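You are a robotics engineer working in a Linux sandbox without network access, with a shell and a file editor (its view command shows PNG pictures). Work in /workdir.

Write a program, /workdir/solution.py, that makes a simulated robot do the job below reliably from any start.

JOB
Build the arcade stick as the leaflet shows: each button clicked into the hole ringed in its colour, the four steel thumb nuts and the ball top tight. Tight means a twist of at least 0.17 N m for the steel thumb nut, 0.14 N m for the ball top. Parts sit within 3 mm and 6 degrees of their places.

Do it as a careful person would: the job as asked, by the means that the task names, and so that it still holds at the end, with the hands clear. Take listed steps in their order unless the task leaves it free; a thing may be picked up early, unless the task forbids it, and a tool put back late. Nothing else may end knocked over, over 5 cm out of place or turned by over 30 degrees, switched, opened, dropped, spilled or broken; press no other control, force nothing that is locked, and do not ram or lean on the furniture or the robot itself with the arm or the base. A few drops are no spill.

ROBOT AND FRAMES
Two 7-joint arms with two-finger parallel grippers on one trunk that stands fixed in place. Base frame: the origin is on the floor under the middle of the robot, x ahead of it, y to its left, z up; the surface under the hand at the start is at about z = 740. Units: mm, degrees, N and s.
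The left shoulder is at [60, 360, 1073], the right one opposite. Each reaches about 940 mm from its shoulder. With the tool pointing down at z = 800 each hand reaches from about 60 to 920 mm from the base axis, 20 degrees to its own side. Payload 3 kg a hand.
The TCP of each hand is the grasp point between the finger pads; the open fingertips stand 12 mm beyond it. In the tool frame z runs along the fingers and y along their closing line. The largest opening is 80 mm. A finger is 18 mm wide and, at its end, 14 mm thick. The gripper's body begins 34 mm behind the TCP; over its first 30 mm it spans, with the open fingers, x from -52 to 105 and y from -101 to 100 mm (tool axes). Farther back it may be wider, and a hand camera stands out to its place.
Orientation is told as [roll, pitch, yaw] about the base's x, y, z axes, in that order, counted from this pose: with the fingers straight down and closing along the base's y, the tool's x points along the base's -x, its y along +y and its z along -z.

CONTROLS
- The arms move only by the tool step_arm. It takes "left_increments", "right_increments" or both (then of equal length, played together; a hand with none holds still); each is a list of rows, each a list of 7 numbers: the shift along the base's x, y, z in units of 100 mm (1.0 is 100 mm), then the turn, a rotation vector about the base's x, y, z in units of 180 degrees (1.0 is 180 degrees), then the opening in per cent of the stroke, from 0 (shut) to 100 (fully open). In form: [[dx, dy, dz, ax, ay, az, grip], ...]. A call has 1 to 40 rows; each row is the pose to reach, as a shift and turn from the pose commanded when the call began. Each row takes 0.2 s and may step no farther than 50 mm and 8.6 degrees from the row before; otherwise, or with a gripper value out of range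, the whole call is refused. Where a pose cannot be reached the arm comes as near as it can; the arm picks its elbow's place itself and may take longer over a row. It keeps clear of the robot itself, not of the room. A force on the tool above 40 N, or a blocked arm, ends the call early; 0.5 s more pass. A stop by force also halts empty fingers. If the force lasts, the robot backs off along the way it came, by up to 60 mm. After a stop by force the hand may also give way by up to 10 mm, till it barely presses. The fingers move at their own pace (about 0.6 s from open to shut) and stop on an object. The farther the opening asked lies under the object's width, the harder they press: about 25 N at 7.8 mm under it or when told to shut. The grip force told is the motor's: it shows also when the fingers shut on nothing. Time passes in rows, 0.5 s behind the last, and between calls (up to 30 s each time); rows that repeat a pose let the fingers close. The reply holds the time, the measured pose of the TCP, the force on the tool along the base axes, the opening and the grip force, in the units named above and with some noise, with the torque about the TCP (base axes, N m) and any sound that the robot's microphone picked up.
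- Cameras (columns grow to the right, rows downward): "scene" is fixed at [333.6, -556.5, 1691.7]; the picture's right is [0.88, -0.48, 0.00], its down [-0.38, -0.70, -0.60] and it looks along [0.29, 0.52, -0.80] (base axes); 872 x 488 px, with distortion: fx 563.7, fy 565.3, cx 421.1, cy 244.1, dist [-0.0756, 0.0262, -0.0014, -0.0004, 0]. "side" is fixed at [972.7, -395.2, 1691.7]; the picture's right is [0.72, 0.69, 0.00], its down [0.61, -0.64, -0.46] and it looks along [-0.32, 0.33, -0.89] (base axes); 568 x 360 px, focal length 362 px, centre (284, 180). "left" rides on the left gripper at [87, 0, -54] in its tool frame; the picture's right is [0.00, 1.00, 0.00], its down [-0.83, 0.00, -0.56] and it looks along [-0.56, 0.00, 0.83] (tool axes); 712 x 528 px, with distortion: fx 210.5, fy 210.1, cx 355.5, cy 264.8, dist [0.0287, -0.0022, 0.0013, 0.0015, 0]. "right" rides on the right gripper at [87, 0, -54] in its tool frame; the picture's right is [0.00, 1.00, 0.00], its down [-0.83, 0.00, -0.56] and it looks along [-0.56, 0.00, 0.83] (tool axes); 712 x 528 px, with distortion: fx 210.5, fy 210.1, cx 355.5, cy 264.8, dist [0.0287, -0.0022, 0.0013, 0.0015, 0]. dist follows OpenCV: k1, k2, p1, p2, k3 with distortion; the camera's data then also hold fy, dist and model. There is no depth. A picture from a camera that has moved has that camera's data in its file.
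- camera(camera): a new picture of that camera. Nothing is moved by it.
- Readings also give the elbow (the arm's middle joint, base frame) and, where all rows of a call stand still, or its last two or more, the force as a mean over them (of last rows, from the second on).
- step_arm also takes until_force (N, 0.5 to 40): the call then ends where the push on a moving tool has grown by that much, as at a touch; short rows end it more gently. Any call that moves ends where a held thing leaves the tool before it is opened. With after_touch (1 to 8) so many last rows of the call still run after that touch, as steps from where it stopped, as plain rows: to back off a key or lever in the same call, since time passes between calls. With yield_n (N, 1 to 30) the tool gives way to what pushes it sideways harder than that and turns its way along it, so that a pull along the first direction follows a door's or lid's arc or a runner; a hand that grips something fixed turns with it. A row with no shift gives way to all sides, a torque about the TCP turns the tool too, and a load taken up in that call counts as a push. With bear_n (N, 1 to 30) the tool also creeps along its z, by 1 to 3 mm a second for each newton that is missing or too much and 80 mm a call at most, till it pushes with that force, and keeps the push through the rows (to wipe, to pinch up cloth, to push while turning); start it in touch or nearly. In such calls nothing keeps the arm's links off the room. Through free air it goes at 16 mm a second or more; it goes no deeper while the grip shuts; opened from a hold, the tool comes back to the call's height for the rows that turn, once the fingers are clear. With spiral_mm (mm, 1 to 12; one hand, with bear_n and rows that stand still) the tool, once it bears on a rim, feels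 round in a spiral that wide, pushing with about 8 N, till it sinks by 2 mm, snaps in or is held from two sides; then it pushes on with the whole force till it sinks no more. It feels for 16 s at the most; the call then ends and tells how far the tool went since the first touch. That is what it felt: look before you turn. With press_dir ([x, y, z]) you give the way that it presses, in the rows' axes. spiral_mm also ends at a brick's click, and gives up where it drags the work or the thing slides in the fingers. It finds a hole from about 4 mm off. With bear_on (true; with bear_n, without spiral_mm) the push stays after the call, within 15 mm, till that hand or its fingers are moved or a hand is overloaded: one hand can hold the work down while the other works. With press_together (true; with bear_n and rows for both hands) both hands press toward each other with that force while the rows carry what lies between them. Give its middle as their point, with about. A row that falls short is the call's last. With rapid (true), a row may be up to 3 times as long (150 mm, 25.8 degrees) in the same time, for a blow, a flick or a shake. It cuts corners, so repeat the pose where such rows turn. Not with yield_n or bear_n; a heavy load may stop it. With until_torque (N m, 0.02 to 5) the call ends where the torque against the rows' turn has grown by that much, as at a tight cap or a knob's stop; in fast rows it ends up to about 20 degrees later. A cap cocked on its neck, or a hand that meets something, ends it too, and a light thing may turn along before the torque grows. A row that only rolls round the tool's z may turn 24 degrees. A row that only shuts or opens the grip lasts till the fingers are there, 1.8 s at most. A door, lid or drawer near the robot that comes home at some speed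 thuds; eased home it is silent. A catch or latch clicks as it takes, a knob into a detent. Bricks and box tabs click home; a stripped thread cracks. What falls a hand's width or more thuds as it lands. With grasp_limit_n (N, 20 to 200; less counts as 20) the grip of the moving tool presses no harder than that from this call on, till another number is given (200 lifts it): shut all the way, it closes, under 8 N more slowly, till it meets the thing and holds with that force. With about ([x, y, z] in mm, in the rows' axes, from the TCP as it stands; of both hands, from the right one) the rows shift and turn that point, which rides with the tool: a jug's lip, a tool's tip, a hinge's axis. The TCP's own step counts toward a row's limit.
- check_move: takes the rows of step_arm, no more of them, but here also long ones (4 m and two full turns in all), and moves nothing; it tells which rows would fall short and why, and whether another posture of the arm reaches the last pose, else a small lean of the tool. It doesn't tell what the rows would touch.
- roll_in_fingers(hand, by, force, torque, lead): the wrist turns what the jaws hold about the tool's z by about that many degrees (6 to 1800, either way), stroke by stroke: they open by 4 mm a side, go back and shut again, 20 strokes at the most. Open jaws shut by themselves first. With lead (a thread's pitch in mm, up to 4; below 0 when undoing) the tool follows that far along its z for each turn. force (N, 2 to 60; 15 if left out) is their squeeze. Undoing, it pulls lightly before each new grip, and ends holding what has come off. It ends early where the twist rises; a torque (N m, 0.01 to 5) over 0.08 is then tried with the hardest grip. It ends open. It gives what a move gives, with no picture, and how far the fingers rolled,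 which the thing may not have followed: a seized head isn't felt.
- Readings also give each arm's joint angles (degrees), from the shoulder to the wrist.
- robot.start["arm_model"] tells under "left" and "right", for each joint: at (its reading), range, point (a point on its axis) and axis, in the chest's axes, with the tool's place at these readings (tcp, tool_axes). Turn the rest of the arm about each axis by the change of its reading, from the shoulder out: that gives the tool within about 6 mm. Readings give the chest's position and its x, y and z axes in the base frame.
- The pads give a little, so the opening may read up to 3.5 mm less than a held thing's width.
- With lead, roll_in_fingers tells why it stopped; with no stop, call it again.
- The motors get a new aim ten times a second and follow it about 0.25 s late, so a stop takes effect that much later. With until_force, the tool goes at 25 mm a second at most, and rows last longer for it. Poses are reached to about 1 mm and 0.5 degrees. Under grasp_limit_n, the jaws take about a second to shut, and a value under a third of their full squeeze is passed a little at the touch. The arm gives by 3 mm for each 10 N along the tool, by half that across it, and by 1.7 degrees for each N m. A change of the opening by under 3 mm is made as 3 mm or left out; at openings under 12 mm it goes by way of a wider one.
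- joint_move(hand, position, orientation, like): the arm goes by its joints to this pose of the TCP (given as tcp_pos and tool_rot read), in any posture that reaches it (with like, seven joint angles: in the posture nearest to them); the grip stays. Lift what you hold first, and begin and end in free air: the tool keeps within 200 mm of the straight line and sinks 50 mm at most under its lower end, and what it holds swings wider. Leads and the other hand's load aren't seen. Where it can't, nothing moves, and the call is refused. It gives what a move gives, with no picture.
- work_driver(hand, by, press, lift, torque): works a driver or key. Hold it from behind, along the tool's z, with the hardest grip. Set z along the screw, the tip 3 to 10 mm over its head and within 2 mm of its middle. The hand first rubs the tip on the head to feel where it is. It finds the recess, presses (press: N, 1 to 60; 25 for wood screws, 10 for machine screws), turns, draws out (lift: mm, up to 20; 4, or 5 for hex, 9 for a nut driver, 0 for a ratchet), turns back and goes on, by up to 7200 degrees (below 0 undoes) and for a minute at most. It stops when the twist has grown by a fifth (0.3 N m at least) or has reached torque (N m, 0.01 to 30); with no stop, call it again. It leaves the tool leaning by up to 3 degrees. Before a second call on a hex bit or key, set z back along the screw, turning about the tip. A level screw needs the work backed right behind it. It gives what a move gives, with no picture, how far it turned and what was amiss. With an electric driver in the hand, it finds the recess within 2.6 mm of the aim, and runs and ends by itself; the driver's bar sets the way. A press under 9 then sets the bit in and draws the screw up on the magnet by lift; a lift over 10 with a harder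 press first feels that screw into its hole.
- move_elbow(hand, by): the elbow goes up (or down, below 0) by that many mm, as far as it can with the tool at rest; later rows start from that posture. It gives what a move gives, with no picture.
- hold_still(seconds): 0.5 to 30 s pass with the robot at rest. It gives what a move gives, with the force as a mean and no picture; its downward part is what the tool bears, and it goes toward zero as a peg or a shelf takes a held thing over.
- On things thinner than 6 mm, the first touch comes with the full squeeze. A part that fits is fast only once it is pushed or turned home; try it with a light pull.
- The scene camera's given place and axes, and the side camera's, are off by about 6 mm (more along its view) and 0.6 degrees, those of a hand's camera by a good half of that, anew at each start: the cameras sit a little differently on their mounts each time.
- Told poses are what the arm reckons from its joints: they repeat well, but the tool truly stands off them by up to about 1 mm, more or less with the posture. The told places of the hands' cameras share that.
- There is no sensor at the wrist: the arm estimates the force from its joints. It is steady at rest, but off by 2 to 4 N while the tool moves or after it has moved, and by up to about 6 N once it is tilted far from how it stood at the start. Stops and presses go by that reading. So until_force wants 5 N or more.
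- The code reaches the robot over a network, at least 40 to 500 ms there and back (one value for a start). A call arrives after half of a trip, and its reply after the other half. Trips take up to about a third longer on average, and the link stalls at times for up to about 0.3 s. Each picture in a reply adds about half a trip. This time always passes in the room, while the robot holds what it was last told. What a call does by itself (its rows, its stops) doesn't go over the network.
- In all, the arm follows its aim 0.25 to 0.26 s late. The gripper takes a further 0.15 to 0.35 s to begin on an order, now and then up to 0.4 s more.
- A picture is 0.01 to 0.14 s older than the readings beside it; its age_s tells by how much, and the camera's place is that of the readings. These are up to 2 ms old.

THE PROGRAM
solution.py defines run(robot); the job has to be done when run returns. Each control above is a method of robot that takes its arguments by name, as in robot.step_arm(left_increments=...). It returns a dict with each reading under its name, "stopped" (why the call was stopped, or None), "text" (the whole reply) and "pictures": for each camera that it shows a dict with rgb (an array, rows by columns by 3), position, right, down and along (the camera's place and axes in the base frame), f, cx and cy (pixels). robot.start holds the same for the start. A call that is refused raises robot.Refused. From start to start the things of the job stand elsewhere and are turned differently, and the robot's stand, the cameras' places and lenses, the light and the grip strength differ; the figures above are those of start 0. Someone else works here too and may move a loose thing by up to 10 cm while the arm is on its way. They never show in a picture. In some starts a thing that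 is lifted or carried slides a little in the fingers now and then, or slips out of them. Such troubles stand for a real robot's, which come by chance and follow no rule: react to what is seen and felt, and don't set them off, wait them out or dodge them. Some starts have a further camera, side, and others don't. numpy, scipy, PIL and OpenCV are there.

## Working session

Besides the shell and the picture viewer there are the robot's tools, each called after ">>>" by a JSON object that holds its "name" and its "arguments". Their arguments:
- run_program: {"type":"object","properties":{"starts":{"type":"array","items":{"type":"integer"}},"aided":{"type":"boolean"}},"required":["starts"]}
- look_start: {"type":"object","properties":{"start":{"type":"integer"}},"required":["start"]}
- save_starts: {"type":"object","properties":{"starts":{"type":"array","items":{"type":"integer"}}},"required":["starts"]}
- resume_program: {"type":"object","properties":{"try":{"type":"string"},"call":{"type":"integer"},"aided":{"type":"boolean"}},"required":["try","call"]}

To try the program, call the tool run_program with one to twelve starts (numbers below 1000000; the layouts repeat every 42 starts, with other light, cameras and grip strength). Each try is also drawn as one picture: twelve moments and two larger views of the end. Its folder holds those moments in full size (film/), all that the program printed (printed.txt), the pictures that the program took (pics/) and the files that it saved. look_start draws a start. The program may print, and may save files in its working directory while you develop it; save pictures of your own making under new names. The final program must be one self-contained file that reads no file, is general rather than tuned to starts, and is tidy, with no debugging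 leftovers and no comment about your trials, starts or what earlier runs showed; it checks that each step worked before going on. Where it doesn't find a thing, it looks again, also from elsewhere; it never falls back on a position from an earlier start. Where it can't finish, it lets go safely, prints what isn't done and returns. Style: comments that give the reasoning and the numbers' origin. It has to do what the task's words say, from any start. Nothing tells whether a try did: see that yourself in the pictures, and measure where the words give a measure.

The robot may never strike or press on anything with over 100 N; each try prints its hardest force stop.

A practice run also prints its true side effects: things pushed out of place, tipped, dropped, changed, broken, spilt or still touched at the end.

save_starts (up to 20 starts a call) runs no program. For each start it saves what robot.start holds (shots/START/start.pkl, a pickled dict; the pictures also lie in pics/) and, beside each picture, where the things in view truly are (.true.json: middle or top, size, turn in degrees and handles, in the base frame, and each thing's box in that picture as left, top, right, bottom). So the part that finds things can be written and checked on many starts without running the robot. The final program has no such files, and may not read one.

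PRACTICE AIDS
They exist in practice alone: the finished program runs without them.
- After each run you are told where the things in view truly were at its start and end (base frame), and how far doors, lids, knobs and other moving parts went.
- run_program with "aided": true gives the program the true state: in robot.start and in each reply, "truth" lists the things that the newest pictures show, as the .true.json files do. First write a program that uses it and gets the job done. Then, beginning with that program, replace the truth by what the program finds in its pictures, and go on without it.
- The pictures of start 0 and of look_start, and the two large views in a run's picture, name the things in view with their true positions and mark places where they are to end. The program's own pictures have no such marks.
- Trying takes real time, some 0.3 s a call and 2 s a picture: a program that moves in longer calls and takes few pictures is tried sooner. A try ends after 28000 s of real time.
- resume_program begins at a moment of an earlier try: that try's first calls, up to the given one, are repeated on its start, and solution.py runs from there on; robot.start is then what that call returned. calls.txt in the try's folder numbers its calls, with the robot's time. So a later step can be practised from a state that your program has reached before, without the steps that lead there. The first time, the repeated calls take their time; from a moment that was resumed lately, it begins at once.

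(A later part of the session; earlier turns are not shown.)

View /workdir/pics/m.png

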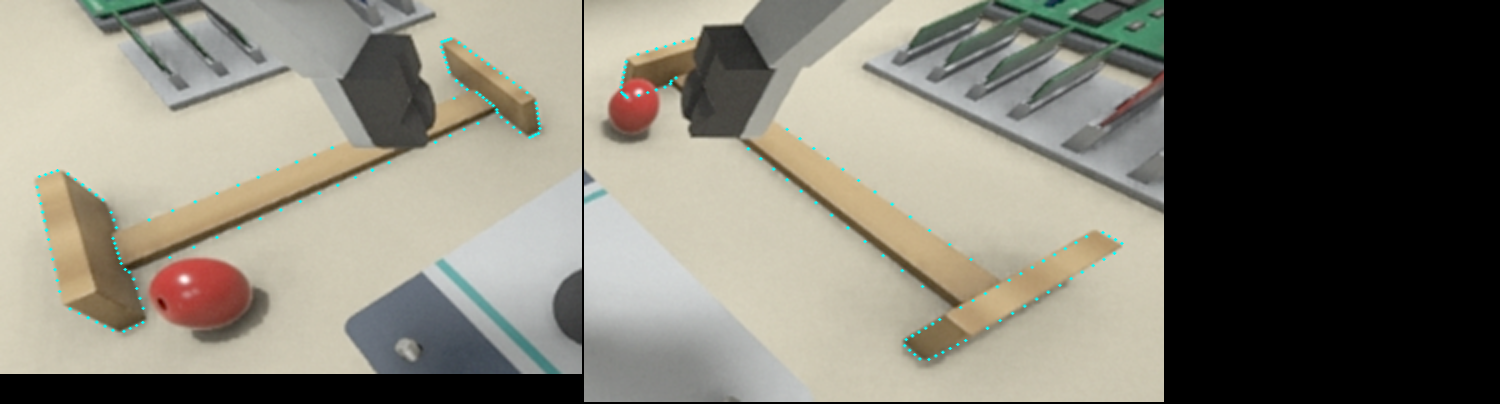

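```bash
cd /workdir/dev; wc -l src/*; cat src/a_geometry.py src/b_models.py
```

```text
   232 src/a_geometry.py
   152 src/b_models.py
   193 src/c_vision.py
   399 src/d_find.py
   211 src/e_arm.py
   222 src/f_plan.py
   364 src/g_bench.py
   290 src/h_job.py
  2063 total
"""Builds the arcade stick in the leaflet's order, with the two hand cameras as its eyes.

Every part is a small solid model that is fitted to the edges in the pictures. A grasp is
chosen by reach and by clearance from all known things; the held part and its place are then
measured in one picture, and the part is set in by touch. Units: mm, degrees, N, N m.
"""
import collections
import copy
import dataclasses
import functools
import itertools
import math

import cv2
import numpy as np
from scipy.ndimage import maximum_filter1d
from scipy.optimize import linear_sum_assignment
from scipy.spatial.transform import Rotation

TABLE_Z = 740.0
UP = np.array([0.0, 0.0, 1.0])


# ---------------------------------------------------------------- poses (4 x 4 matrices)

def shift(x, y, z):
    pose = np.eye(4)
    pose[:3, 3] = x, y, z
    return pose


def turn(x, y, z):
    """The pose that turns by this rotation vector."""
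    pose = np.eye(4)
    pose[:3, :3] = cv2.Rodrigues(np.radians([float(x), float(y), float(z)]))[0]
    return pose


def upright(x, y, z, yaw=0.0):
    return shift(x, y, z) @ turn(0, 0, yaw)


def inverse(pose):
    return np.linalg.inv(pose)


def carry(pose, points):
    return np.asarray(points, float) @ pose[:3, :3].T + pose[:3, 3]


def yaw_of(pose):
    return math.degrees(math.atan2(pose[1, 0] - pose[0, 1], pose[0, 0] + pose[1, 1]))


def tilt_of(pose):
    return math.degrees(math.acos(np.clip(pose[2, 2], -1, 1)))


def rotvec_of(pose):
    return Rotation.from_matrix(pose[:3, :3]).as_rotvec(degrees=True)


def wrap(angle, period=360.0):
    return (angle + period / 2) % period - period / 2


def gap(a, b):
    """The level distance between two poses."""
    return float(np.linalg.norm(a[:2, 3] - b[:2, 3]))


def unit(vectors):
    return vectors / np.maximum(np.linalg.norm(vectors, axis=-1, keepdims=True), 1e-9)


# ---------------------------------------------------------------- solid models
# A curve is a pair of arrays: points on it, and its directions there.

def circle(x, y, z, radius):
    angles = np.linspace(0, 2 * np.pi, int(np.clip(2.6 * radius, 12, 36)), endpoint=False)
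    cos, sin = np.cos(angles), np.sin(angles)
    return (np.stack([x + radius * cos, y + radius * sin, z + 0 * cos], 1),
            np.stack([-sin, cos, 0 * cos], 1))


def line(start, end):
    start, end = np.array(start, float), np.array(end, float)
    count = int(np.clip(1.2 * math.sqrt(np.linalg.norm(end - start)), 1, 20))
    share = np.linspace(0.05, 0.95, 2 * count + 1)[1::2, None]
    return start + share * (end - start), np.tile(unit(end - start), (count, 1))


def join(curves):
    return tuple(np.concatenate(arrays) for arrays in zip(*curves))


def rectangle(x0, x1, y0, y1, z):
    corners = [(x0, y0, z), (x1, y0, z), (x1, y1, z), (x0, y1, z)]
    return join(line(corners[k - 1], corners[k]) for k in range(4))


def span(low, high, step):
    return np.linspace(low, high, int(math.ceil((high - low) / step)) + 1)


def grid(*axes):
    return np.stack(np.meshgrid(*axes, indexing="ij"), -1).reshape(-1, len(axes))


def slab(start, way, low, high):
    """The stretch of the rays start + t * way that lies between low and high."""
    way = np.where(np.abs(way) < 1e-9, 1e-9, way)
    first, second = (low - start) / way, (high - start) / way
    return np.minimum(first, second), np.maximum(first, second)


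class Box:
    def __init__(self, x0, x1, y0, y1, z0, z1):
        self.low = np.array([min(x0, x1), min(y0, y1), min(z0, z1)], float)
        self.high = np.array([max(x0, x1), max(y0, y1), max(z0, z1)], float)
        self.corners = grid(*zip(self.low, self.high))

    def edges(self, eye):
        """Its silhouette: the edges at which a face toward the eye meets one that is turned away."""
        facing = np.where(self.corners == self.low, eye < self.low, eye > self.high)
        return join(line(a, b) for (a, faces), (b, _) in itertools.combinations(zip(self.corners, facing), 2)
                    if np.count_nonzero(a != b) == 1 and np.count_nonzero(faces[a == b]) == 1)

    def hides(self, points, eye, grow):
        enter, leave = slab(points, eye - points, self.low - grow, self.high + grow)
        return np.maximum(enter.max(1), 0) < np.minimum(leave.min(1), 1)

    def filling(self, step):
        return grid(*(span(low, high, step) for low, high in zip(self.low, self.high)))

    def distance(self, points):
        beyond = np.maximum(self.low - points, points - self.high)
        return np.linalg.norm(np.maximum(beyond, 0), axis=1) + np.minimum(beyond.max(1), 0)


class Cylinder:
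    """An upright cylinder; its radius may be smaller by taper at the bottom."""

    def __init__(self, radius, z0, z1, x=0.0, y=0.0, taper=0.0):
        self.radius, self.foot, self.z0, self.z1 = radius, radius - taper, z0, z1
        self.axis = np.array([x, y], float)

    def edges(self, eye):
        curves = [circle(*self.axis, self.z0, self.foot), circle(*self.axis, self.z1, self.radius)]
        way = eye[:2] - self.axis
        if np.linalg.norm(way) > 1.2 * self.radius:
            aside = math.acos(self.radius / np.linalg.norm(way))
            for angle in math.atan2(way[1], way[0]) + np.array([-aside, aside]):
                out = np.array([math.cos(angle), math.sin(angle)])
                curves.append(line((*self.axis + self.foot * out, self.z0), (*self.axis + self.radius * out, self.z1)))
        return join(curves)

    def hides(self, points, eye, grow):
        way, off = eye - points, points[:, :2] - self.axis
        enter, leave = slab(points[:, 2], way[:, 2], self.z0 - grow, self.z1 + grow)
        enter, leave = np.maximum(enter, 0), np.minimum(leave, 1)
        nearest = -(off * way[:, :2]).sum(1) / np.maximum((way[:, :2] ** 2).sum(1), 1e-9)
        miss = np.linalg.norm(off + np.clip(nearest, enter, leave)[:, None] * way[:, :2], axis=1)
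        return (enter < leave) & (miss < self.foot + grow)

    def filling(self, step):
        rings = [circle(*self.axis, z, radius)[0] for z in span(self.z0, self.z1, step)
                 for radius in span(0, np.interp(z, (self.z0, self.z1), (self.foot, self.radius)), step)[1:]]
        return np.concatenate(rings)


class Sphere:
    """A ball with its middle at height z, and a flat at 0."""

    def __init__(self, radius, z):
        self.radius, self.middle = radius, np.array([0.0, 0.0, z])

    def edges(self, eye):
        way = eye - self.middle
        along, share = unit(way), self.radius / np.linalg.norm(way)
        across = unit(np.cross(along, [1.0, 0.0, 0.0] if abs(along[0]) < 0.7 else [0.0, 1.0, 0.0]))
        axes = np.array([across, np.cross(along, across), along])
        points, ways = circle(0, 0, self.radius * share, self.radius * math.sqrt(1 - share ** 2))
        return self.middle + points @ axes, ways @ axes

    def hides(self, points, eye, grow):
        way, off = eye - points, points - self.middle
        nearest = np.clip(-(off * way).sum(1) / (way ** 2).sum(1), 0, 1)
        return np.linalg.norm(off + nearest[:, None] * way, axis=1) < self.radius + grow

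    def filling(self, step):
        heights = span(-self.middle[2], self.radius, step)
        return np.concatenate([circle(0, 0, self.middle[2] + z, math.sqrt(self.radius ** 2 - z ** 2))[0]
                               for z in heights])


class Shape:
    """Solids, which hide things and are kept clear of, and the curves that pictures show of them:
    the marks, and the edges of those solids that are drawn (all, unless told otherwise)."""

    def __init__(self, solids, marks=(), drawn=None):
        self.solids, self.marks = list(solids), list(marks)
        self.drawn = self.solids if drawn is None else drawn

    def hides(self, points, eye, grow):
        hidden = np.zeros(len(points), bool)
        for solid in self.solids:
            hidden |= solid.hides(points, eye, grow)
        return hidden

    def outline(self, eye):
        """The curves that an eye at this point of the shape's own frame sees."""
        curves = self.marks + [solid.edges(eye) for solid in self.drawn]
        points, ways = join(curves)
        seen = ~self.hides(points, eye, -0.15)
        return points[seen], ways[seen]

    def cloud(self):
        """Points all through the solids, close enough that no finger fits between them."""
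        return np.concatenate([solid.filling(4.0) for solid in self.solids])

    def steady(self):
        """The tilt from which it surely falls back on its foot: 3/4 of that at which it tips over."""
        foot = self.cloud[self.cloud[:, 2] < self.cloud[:, 2].min() + 0.1]
        return max(1.0, 0.75 * math.degrees(math.atan2(foot[:, :2].max(0).min(), self.cloud[:, 2].mean())))

    def laid(self, turned):
        """The pose in which it is turned so, with its middle over the origin and its lowest point at z = 0."""
        cloud = carry(turned, self.cloud)
        return shift(*-cloud[:, :2].mean(0), -cloud[:, 2].min()) @ turned


# ---------------------------------------------------------------- the parts
# Sizes measured on the kit. Each frame has its origin under the part's middle, z up.

STUDS = [(x, y) for x in (-112, 112) for y in (-67, 67)]
LEVER_HOLE = (-76, -4)
BIG_HOLES = [(-18, 8), (-18, -30), (20, 20), (20, -18), (58, 20), (58, -18), (96, 14), (96, -24)]
SMALL_HOLES = [(-8, 58), (26, 58)]
RIM_Z = 46.0          # top of the case's walls, on which the panel lies
PANEL_TOP = 4.0
STUD_TOP = 58.5
PITCH = 1.0           # of the studs' threads and the lever's
SHAFT_TOP = 81.0      # tip of the lever's thread over its own foot
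BALL_MIDDLE = 16.0
WASHER_PEG = (-66, 0, 22)       # its top, on the tray


def case_shape():
    walls = [Box(-125, 125, side * 77, side * 80, 0, RIM_Z) for side in (-1, 1)]
    walls += [Box(side * 122, side * 125, -80, 80, 0, RIM_Z) for side in (-1, 1)]
    posts = [Box(x / 112 * 102, x / 112 * 122, y / 67 * 57, y / 67 * 77, 0, RIM_Z) for x, y in STUDS]
    studs = [Cylinder(3, RIM_Z, STUD_TOP, x, y) for x, y in STUDS]
    marks = [rectangle(-125, 125, -80, 80, RIM_Z), rectangle(4, 86, -24, 14, 6.4)]     # rim, grey plate
    marks += [circle(x, -5, 14.3, 5) for x in (12, 78)]           # the board's standoffs
    return Shape(walls + posts + studs + [Box(-122, 122, -77, 77, 0, 6)], marks, drawn=studs)


def panel_shape():
    marks = [circle(x, y, PANEL_TOP, 18) for x, y in BIG_HOLES]     # the coloured rings
    marks += [circle(x, y, PANEL_TOP, 11.8) for x, y in SMALL_HOLES + [LEVER_HOLE]]
    marks += [circle(x, y, PANEL_TOP, 3.5) for x, y in STUDS]
    marks.append(rectangle(-142, 142, -80, 80, PANEL_TOP))
    return Shape([Box(-142, 142, -80, 80, 0, PANEL_TOP)], marks, drawn=[])


def button_shape(body, flange, plunger):
    """Body, flange and plunger, with their rounded rims where pictures show them; the top is at 30."""
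    return Shape([Cylinder(body, 0.9, 22.6, taper=1.5), Cylinder(flange, 22.6, 24), Cylinder(plunger, 24, 29)])


def tray_shape():
    """The wooden tray, with pegs for the washer and the sleeve and two rails for the board."""
    props = [Cylinder(5, 6, 22, -66), Cylinder(3.3, 6, 21, -22), Box(22, 27, -12, 12, 6, 15), Box(64, 69, -12, 12, 6, 15)]
    return Shape([Box(-95, 95, -35, 35, 0, 6)] + props, [rectangle(-95, 95, -35, 35, 6)], drawn=props)


def board_shape():
    """The circuit board with its USB socket and its long connector."""
    solids = [Box(-40, 40, -18, 18, 0, 1.7), Box(10, 22, 2, 17, 1.7, 11.7), Box(-22, 22, -16, -9, 1.7, 10.7)]
    return Shape(solids, [circle(-33, 0, 1.7, 1.9), circle(33, 0, 1.7, 2.9)], drawn=solids[:1])


def lever_shape():
    """A box of switches between two plates, the collar, the shaft and its thread."""
    solids = [Box(-28, 28, -28, 28, 0, 25.5), Cylinder(10.5, 25.5, 33), Cylinder(4.5, 33, 73), Cylinder(3, 73, SHAFT_TOP)]
    return Shape(solids, [rectangle(-28, 28, -28, 28, z) for z in (0, 3, 25.5)], drawn=solids[2:])


TABLE, RED, YELLOW, BLUE, DARK, PALE, WOOD, UNSEEN = range(8)       # kinds of colour in a picture


@dataclasses.dataclass(eq=False)
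class Kind:
    name: str
    count: int
    shape: Shape
    colours: tuple      # what its pixels look like; the first is the commonest
    size: tuple         # length and width seen from above; no width for a round thing
    levels: tuple       # heights over its foot that its body fills
    feet: tuple = (0,)  # heights over the table at which it may be found
    tilts: tuple = (0,)     # in which it may come to rest after a fall


def button_kind(name, colour):
    levels = (25,) if colour == PALE else (10, 23)      # a white one's sides take on the table's tint
    return Kind(name + " button", 2, button_shape(14.6, 16.5, 12.2), (colour,), (31, 0), levels, tilts=(0, 81, 180))


CASE = Kind("case", 1, case_shape(), (DARK, PALE), (250, 160), (4, 44))
PANEL = Kind("panel", 1, panel_shape(), (PALE, DARK), (284, 160), (4,), feet=(26, 0))
TRAY = Kind("tray", 1, tray_shape(), (WOOD, DARK, BLUE), (190, 70), (6,))
BOARD = Kind("board", 1, board_shape(), (BLUE, PALE, DARK), (80, 36), (2,), feet=(2, 9, 16))
LEVER = Kind("lever", 1, lever_shape(), (PALE, DARK), (56, 56), (10, 25), tilts=(0, 90, 115, 130))
NUT = Kind("thumb nut", 4, Shape([Cylinder(8, 0, 3.5), Cylinder(11, 3.5, 12.7)], [circle(0, 0, 12.7, 2.8)]),
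           (PALE, DARK), (22, 0), (7, 12), tilts=(0, 90, 180))
SLEEVE = Kind("sleeve", 1, Shape([Cylinder(6.6, 0, 34.8)], [circle(0, 0, 34.8, 4.7)]), (DARK,), (13.5, 0), (10, 30),
              feet=(0, 6), tilts=(0, 90))
WASHER = Kind("washer", 1, Shape([Cylinder(19, 0, 2)], [circle(0, 0, 2, 7.3)]), (DARK,), (38, 0), (2,), feet=(16, 6, 0))
BALL = Kind("ball top", 1, Shape([Sphere(16.85, BALL_MIDDLE)]), (RED,), (34, 0), (16,))
SMALL_BUTTON = Kind("black button", 2, button_shape(11.6, 13.5, 9.4), (DARK,), (25, 0), (10, 23), tilts=(0, 81, 180))
BUTTONS = {colour: button_kind(name, colour)
           for name, colour in (("red", RED), ("yellow", YELLOW), ("blue", BLUE), ("white", PALE))}
LEAFLET = Kind("leaflet", 1, Shape([Box(-150, 150, -210, 210, -2, 0)], [rectangle(-150, 150, -210, 210, 0)], drawn=[]),
               (PALE,), (310, 420), (0,))
PANEL_REST = Kind("panel's rest", 1, Shape([Box(-142, 142, -80, 80, -4, 0)]), (DARK,), (0, 0), (0,))
KINDS = [CASE, PANEL, TRAY, BOARD, LEVER, *BUTTONS.values(), SMALL_BUTTON, BALL, NUT, SLEEVE, WASHER]
FLOORS = {CASE: 6.0, PANEL: PANEL_TOP, TRAY: 6.0}       # level faces on which other things may lie


@dataclasses.dataclass(eq=False)
class Part:
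    kind: Kind
    pose: np.ndarray
    score: float = 1.0

    @property
    def shape(self):
        return self.kind.shape

    @property
    def middle(self):
        return carry(self.pose, self.shape.cloud.mean(0))

    def covers(self, point):
        """Whether a point lies over or under it."""
        (x, y, _), (length, width) = np.abs(carry(inverse(self.pose), point)), self.kind.size
        return (x < length / 2 and y < width / 2) if width else math.hypot(x, y) < length / 2 + 3


def floor_under(parts, x, y):
    return max((part.pose[2, 3] + FLOORS[part.kind] for part in parts
                if part.kind in FLOORS and part.covers((x, y, TABLE_Z))), default=TABLE_Z)


# ---------------------------------------------------------------- the gripper, in the tool's frame

TIP = 12.0      # the fingertips stand this far beyond the TCP


@functools.lru_cache(maxsize=64)
def finger_boxes(opening):
    """Each finger is 14 thick at its pad and flares to 26 on its way up to the body."""
    half = opening / 2
    return [Box(-9, 9, side * (half + inner), side * (half + outer), z0, z1) for side in (-1, 1)
            for inner, outer, z0, z1 in ((0, 14.3, -5.2, TIP), (6, 19, -11, -5.2), (10, 23, -17, -11), (12, 26.3, -36, -17))]


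def finger_shape(opening):
    """What hides things from the hand's camera, which sees a pad end 9.6 beyond the TCP."""
    boxes = copy.deepcopy(finger_boxes(opening))
    for box in boxes:
        box.high[2] = min(box.high[2], 9.6)
    return Shape(boxes + [Box(-60, 33, -102, 102, -120, -37)])


def pad_shape(opening):
    """The dark pads' clearest edges: toward the finger, at the tip and at the far upper corner."""
    edges = [((8.4, 1.5, 9.6), (8.4, 8, 9.6)), ((8.4, 9.4, -4), (8.4, 9.4, 8.5)),
             ((-7.5, 8, -5.8), (7.5, 8, -5.8)), ((-8.4, 1.5, -5.8), (-8.4, 7.5, -5.8))]
    ends = np.array(edges) + [0, opening / 2, 0]
    return Shape([], [line(*pair * [1, side, 1]) for pair in ends for side in (-1, 1)])
```

```bash
cd /workdir/dev; cat src/c_vision.py
```

```text
# ---------------------------------------------------------------- pictures

def camera_pose(picture):
    pose = shift(*picture["position"])
    pose[:3, :3] = Rotation.from_matrix(np.array([picture[k] for k in ("right", "down", "along")]).T).as_matrix()
    return pose


def tints(image):
    """Logarithms of red over green, of blue over green, and of green: shade changes only the last."""
    logs = np.log(image + 4)
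    return logs[..., 0] - logs[..., 1], logs[..., 2] - logs[..., 1], logs[..., 1]


class View:
    """One picture of a hand's camera, with the tool's pose and opening at that moment."""

    def __init__(self, picture, tool, mount, opening, table_tint=None):
        self.rgb, self.tool, self.opening = np.ascontiguousarray(picture["rgb"]), tool, opening
        self.focus = np.array([picture["f"], picture.get("fy", picture["f"])], float)
        self.centre = np.array([picture["cx"], picture["cy"]]) - 0.5    # told from the pixel's corner
        self.lens = np.array(picture.get("dist", np.zeros(5)), float)
        self.image = cv2.GaussianBlur(self.rgb.astype(np.float32), (0, 0), 0.6)
        self.fingers = finger_shape(opening)
        self.mount_at(mount)
        self.table_tint = self.commonest_tint() if table_tint is None else table_tint

    def mount_at(self, mount):
        self.camera = self.tool @ mount
        self.eye = self.camera[:3, 3]

    def from_tool(self):
        """The same picture with the tool's frame for a world, to fit what rides in the hand."""
        other = copy.copy(self)
        other.tool = np.eye(4)
        other.mount_at(inverse(self.tool) @ self.camera)
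        return other

    def project(self, points):
        local = (points - self.eye) @ self.camera[:3, :3]
        depth = np.maximum(local[..., 2], 1e-3)
        x, y = local[..., 0] / depth, local[..., 1] / depth
        k1, k2, p1, p2 = self.lens[:4]
        square = np.minimum(x * x + y * y, 9)       # beyond the picture the lens's model folds back
        radial = 1 + k1 * square + k2 * square ** 2
        return self.centre + self.focus * np.stack([x * radial + 2 * p1 * x * y + p2 * (square + 2 * x * x),
                                                    y * radial + 2 * p2 * x * y + p1 * (square + 2 * y * y)], -1)

    def rays(self, pixels):
        matrix = np.array([[self.focus[0], 0, self.centre[0]], [0, self.focus[1], self.centre[1]], [0, 0, 1]])
        flat = cv2.undistortPoints(np.asarray(pixels, float).reshape(-1, 1, 2), matrix, self.lens)[:, 0]
        return unit(np.hstack([flat, np.ones((len(flat), 1))])) @ self.camera[:3, :3].T

    def commonest_tint(self):
        """The tint that most of the table top straight under the camera has."""
        points = grid(np.arange(0, 200, 5.0), np.arange(-150, 150, 5.0), [TABLE_Z]) + [*self.eye[:2], 0]
        red, blue, _ = tints(self.sample(self.project(points[self.sees(points)])))
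        samples = np.stack([red, blue], 1)
        alike = np.abs(samples[:, None] - samples).max(2) < 0.02
        return np.median(samples[alike[alike.sum(1).argmax()]], axis=0)

    def colours(self):
        """Each pixel's kind of colour, judged against the table, which cancels light and cast."""
        red, blue, green = tints(cv2.GaussianBlur(self.image, (0, 0), 0.6))
        red, blue = red - self.table_tint[0], blue - self.table_tint[1]
        height, width = red.shape
        pixels = grid(np.arange(1.5, height, 4), np.arange(1.5, width, 4))[:, ::-1]
        covered = ~self.sees(self.eye + 1000 * self.rays(pixels), grow=1.5)
        covered = cv2.resize(covered.reshape(len(np.arange(1.5, height, 4)), -1).astype(np.uint8), (width, height))
        plain = (np.abs(red) < 0.03) & (np.abs(blue) < 0.03) & (covered == 0)
        light = green - np.percentile(green[plain] if plain.sum() > 2000 else green, 65)
        black = (light < -1.3) | ((light < -0.55) & (blue > 0.04))      # shadows keep the table's tint
        return np.select([covered > 0, red > 0.45, blue < -0.6, blue - red > 0.5, black,
                          blue > 0.04, (red > 0.08) & (blue < -0.1)],
                         [UNSEEN, RED, YELLOW, BLUE, DARK, PALE, WOOD], TABLE).astype(np.uint8)

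    def colours_at(self, points):
        height, width = self.colours.shape
        pixels = np.clip(self.project(points) + 0.5, 0, [width - 1, height - 1]).astype(int)
        return self.colours[pixels[..., 1], pixels[..., 0]]         # the picture's border is UNSEEN

    def inside(self, pixels, border):
        height, width = self.rgb.shape[:2]
        return ((pixels[..., 0] > border) & (pixels[..., 0] < width - 1 - border)
                & (pixels[..., 1] > border) & (pixels[..., 1] < height - 1 - border))

    def sees(self, points, others=(), grow=1.0):
        """Which points lie in the picture, hidden neither by the gripper nor by the other parts."""
        seen = self.inside(self.project(points), 6)
        for shape, pose in [(self.fingers, self.tool)] + [(part.shape, part.pose) for part in others]:
            back = inverse(pose)
            seen &= ~shape.hides(carry(back, points), carry(back, self.eye), grow if shape is self.fingers else -0.3)
        return seen

    def sample(self, pixels, image=None):
        image = self.image if image is None else image
        flat = pixels.reshape(len(pixels), -1, 2).astype(np.float32)
        values = cv2.remap(image, flat, None, cv2.INTER_LINEAR, borderMode=cv2.BORDER_REPLICATE)
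        return values.reshape(pixels.shape[:-1] + image.shape[2:])

    def normals(self, points, ways):
        """The pixels of a curve, and the directions across it in the picture."""
        pixels = self.project(points)
        along = unit(self.project(points + 0.05 * ways) - pixels)
        return pixels, np.stack([along[:, 1], -along[:, 0]], 1)

    def edge_offsets(self, pixels, normals, reach):
        """How far across the curve the clearest edge lies (pixels), and its contrast."""
        steps = np.arange(-reach - 0.75, reach + 0.76, 0.25)
        across = pixels[:, None] + steps[None, :, None] * normals[:, None]
        along = 0.8 * np.stack([-normals[:, 1], normals[:, 0]], 1)[:, None]
        profile = (self.sample(across - along) + self.sample(across) + self.sample(across + along)) / 3
        contrast, steps = np.linalg.norm(profile[:, 4:] - profile[:, :-4], axis=2), steps[2:-2]
        before, middle, after = contrast[:, :-2], contrast[:, 1:-1], contrast[:, 2:]
        # Of two edges the nearer one wins, unless the farther is much the clearer.
        merit = np.where((middle >= before) & (middle > after), middle, 0) / (1 + (steps[1:-1] / reach) ** 2)
        pick = np.arange(len(pixels)), merit.argmax(1)
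        bend = np.minimum(before[pick] - 2 * middle[pick] + after[pick], -1e-6)
        offsets = steps[1:-1][pick[1]] + 0.125 * (before[pick] - after[pick]) / bend
        return offsets, np.where(merit[pick] > 0, middle[pick], 0)


def visible_outline(shape, pose, view, others=()):
    points, ways = shape.outline(carry(inverse(pose), view.eye))
    points, ways = carry(pose, points), ways @ pose[:3, :3].T
    seen = view.sees(points, others)
    return points[seen], ways[seen]


def edge_strengths(shape, pose, view, shifts, others=(), across=0.7):
    """For each shift of a model and each point of its outline, from 0 to 1, how much the picture changes across it."""
    points, ways = visible_outline(shape, pose, view, others)
    if len(points) == 0:
        return np.zeros((len(shifts), 0))
    aside, pixels = across * view.normals(points, ways)[1], view.project(points + shifts[:, None])
    contrast = np.linalg.norm(view.sample(pixels + aside) - view.sample(pixels - aside), axis=2)
    return contrast / (contrast + 20)


def slide(shape, pose, views, reach, others=()):
    """Tries level shifts of a model up to reach (mm) and takes the one with most edges under it."""
    shifts = grid(span(-reach, reach, 1.2), span(-reach, reach, 1.2), [0.0])
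    merit = sum(edge_strengths(shape, pose, view, shifts, others).sum(1) for view in views)
    return shift(*shifts[np.argmax(merit - 1e-3 * np.linalg.norm(shifts, axis=1))]) @ pose


EDGE_CONTRAST = 5.0     # grey levels a pixel; the grain stays under half of it
PER_DEGREE = np.array([1, 1, 1, *[math.pi / 180] * 3])


def edge_rows(shape, pose, view, reach, pivot, others=()):
    """A row for each point of a model's outline: the pixels that it goes across itself for each mm
    of shift and each degree of turn about pivot, the pixels to the edge, and the edge's weight."""
    points, ways = visible_outline(shape, pose, view, others)
    if len(points) == 0:
        return np.zeros((0, 8))
    pixels, normals = view.normals(points, ways)
    offset, contrast = view.edge_offsets(pixels, normals, reach)
    per_mm = np.stack([((view.project(points + 0.1 * axis) - pixels) * normals).sum(1) / 0.1 for axis in np.eye(3)], 1)
    return np.column_stack([np.hstack([per_mm, np.cross(points - pivot, per_mm)]) * PER_DEGREE,
                            offset, np.where(contrast > EDGE_CONTRAST, contrast / (contrast + 15), 0)])


def solve(rows, spread, moved, reach):
    """Least squares, with Cauchy's weights against wrong edges, for unknowns that lie within about
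    spread of where they began and have moved so far. Gives the next step and the share of edges found."""
    slopes, offsets, weights = rows[:, :-2], rows[:, -2], rows[:, -1]
    step, scale, firmness = 0 * moved, max(0.35, reach / 4), np.maximum(spread, 1e-4) ** -2
    for _ in range(8):
        trust = weights / (1 + ((offsets - slopes @ step) / scale) ** 2) / (2 * scale) ** 2
        step = np.linalg.solve(slopes.T @ (trust[:, None] * slopes) + np.diag(firmness),
                               slopes.T @ (trust * offsets) - moved * firmness)
    return step, np.sum((weights > 0) & (np.abs(offsets - slopes @ step) < 0.8)) / max(len(rows), 1)


def nudged(pose, step):
    return shift(*pose[:3, 3] + step[:3]) @ turn(*step[3:]) @ shift(*-pose[:3, 3]) @ pose


def fit(shape, pose, views, spread, reach=4.0, others=()):
    """Moves a model onto the edges in the views; gives its pose and the share of edges found.

    spread: how far it may be off in x, y, z and about x, y, z (base axes). reach: in pixels.
    """
    moved = np.zeros(6)
    for width in np.geomspace(reach, 1.5, 6):
        rows = np.vstack([edge_rows(shape, pose, view, width, pose[:3, 3], others) for view in views])
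        step, found = solve(rows, spread, moved, width)
        pose, moved = nudged(pose, step), moved + step
    return pose, found
```

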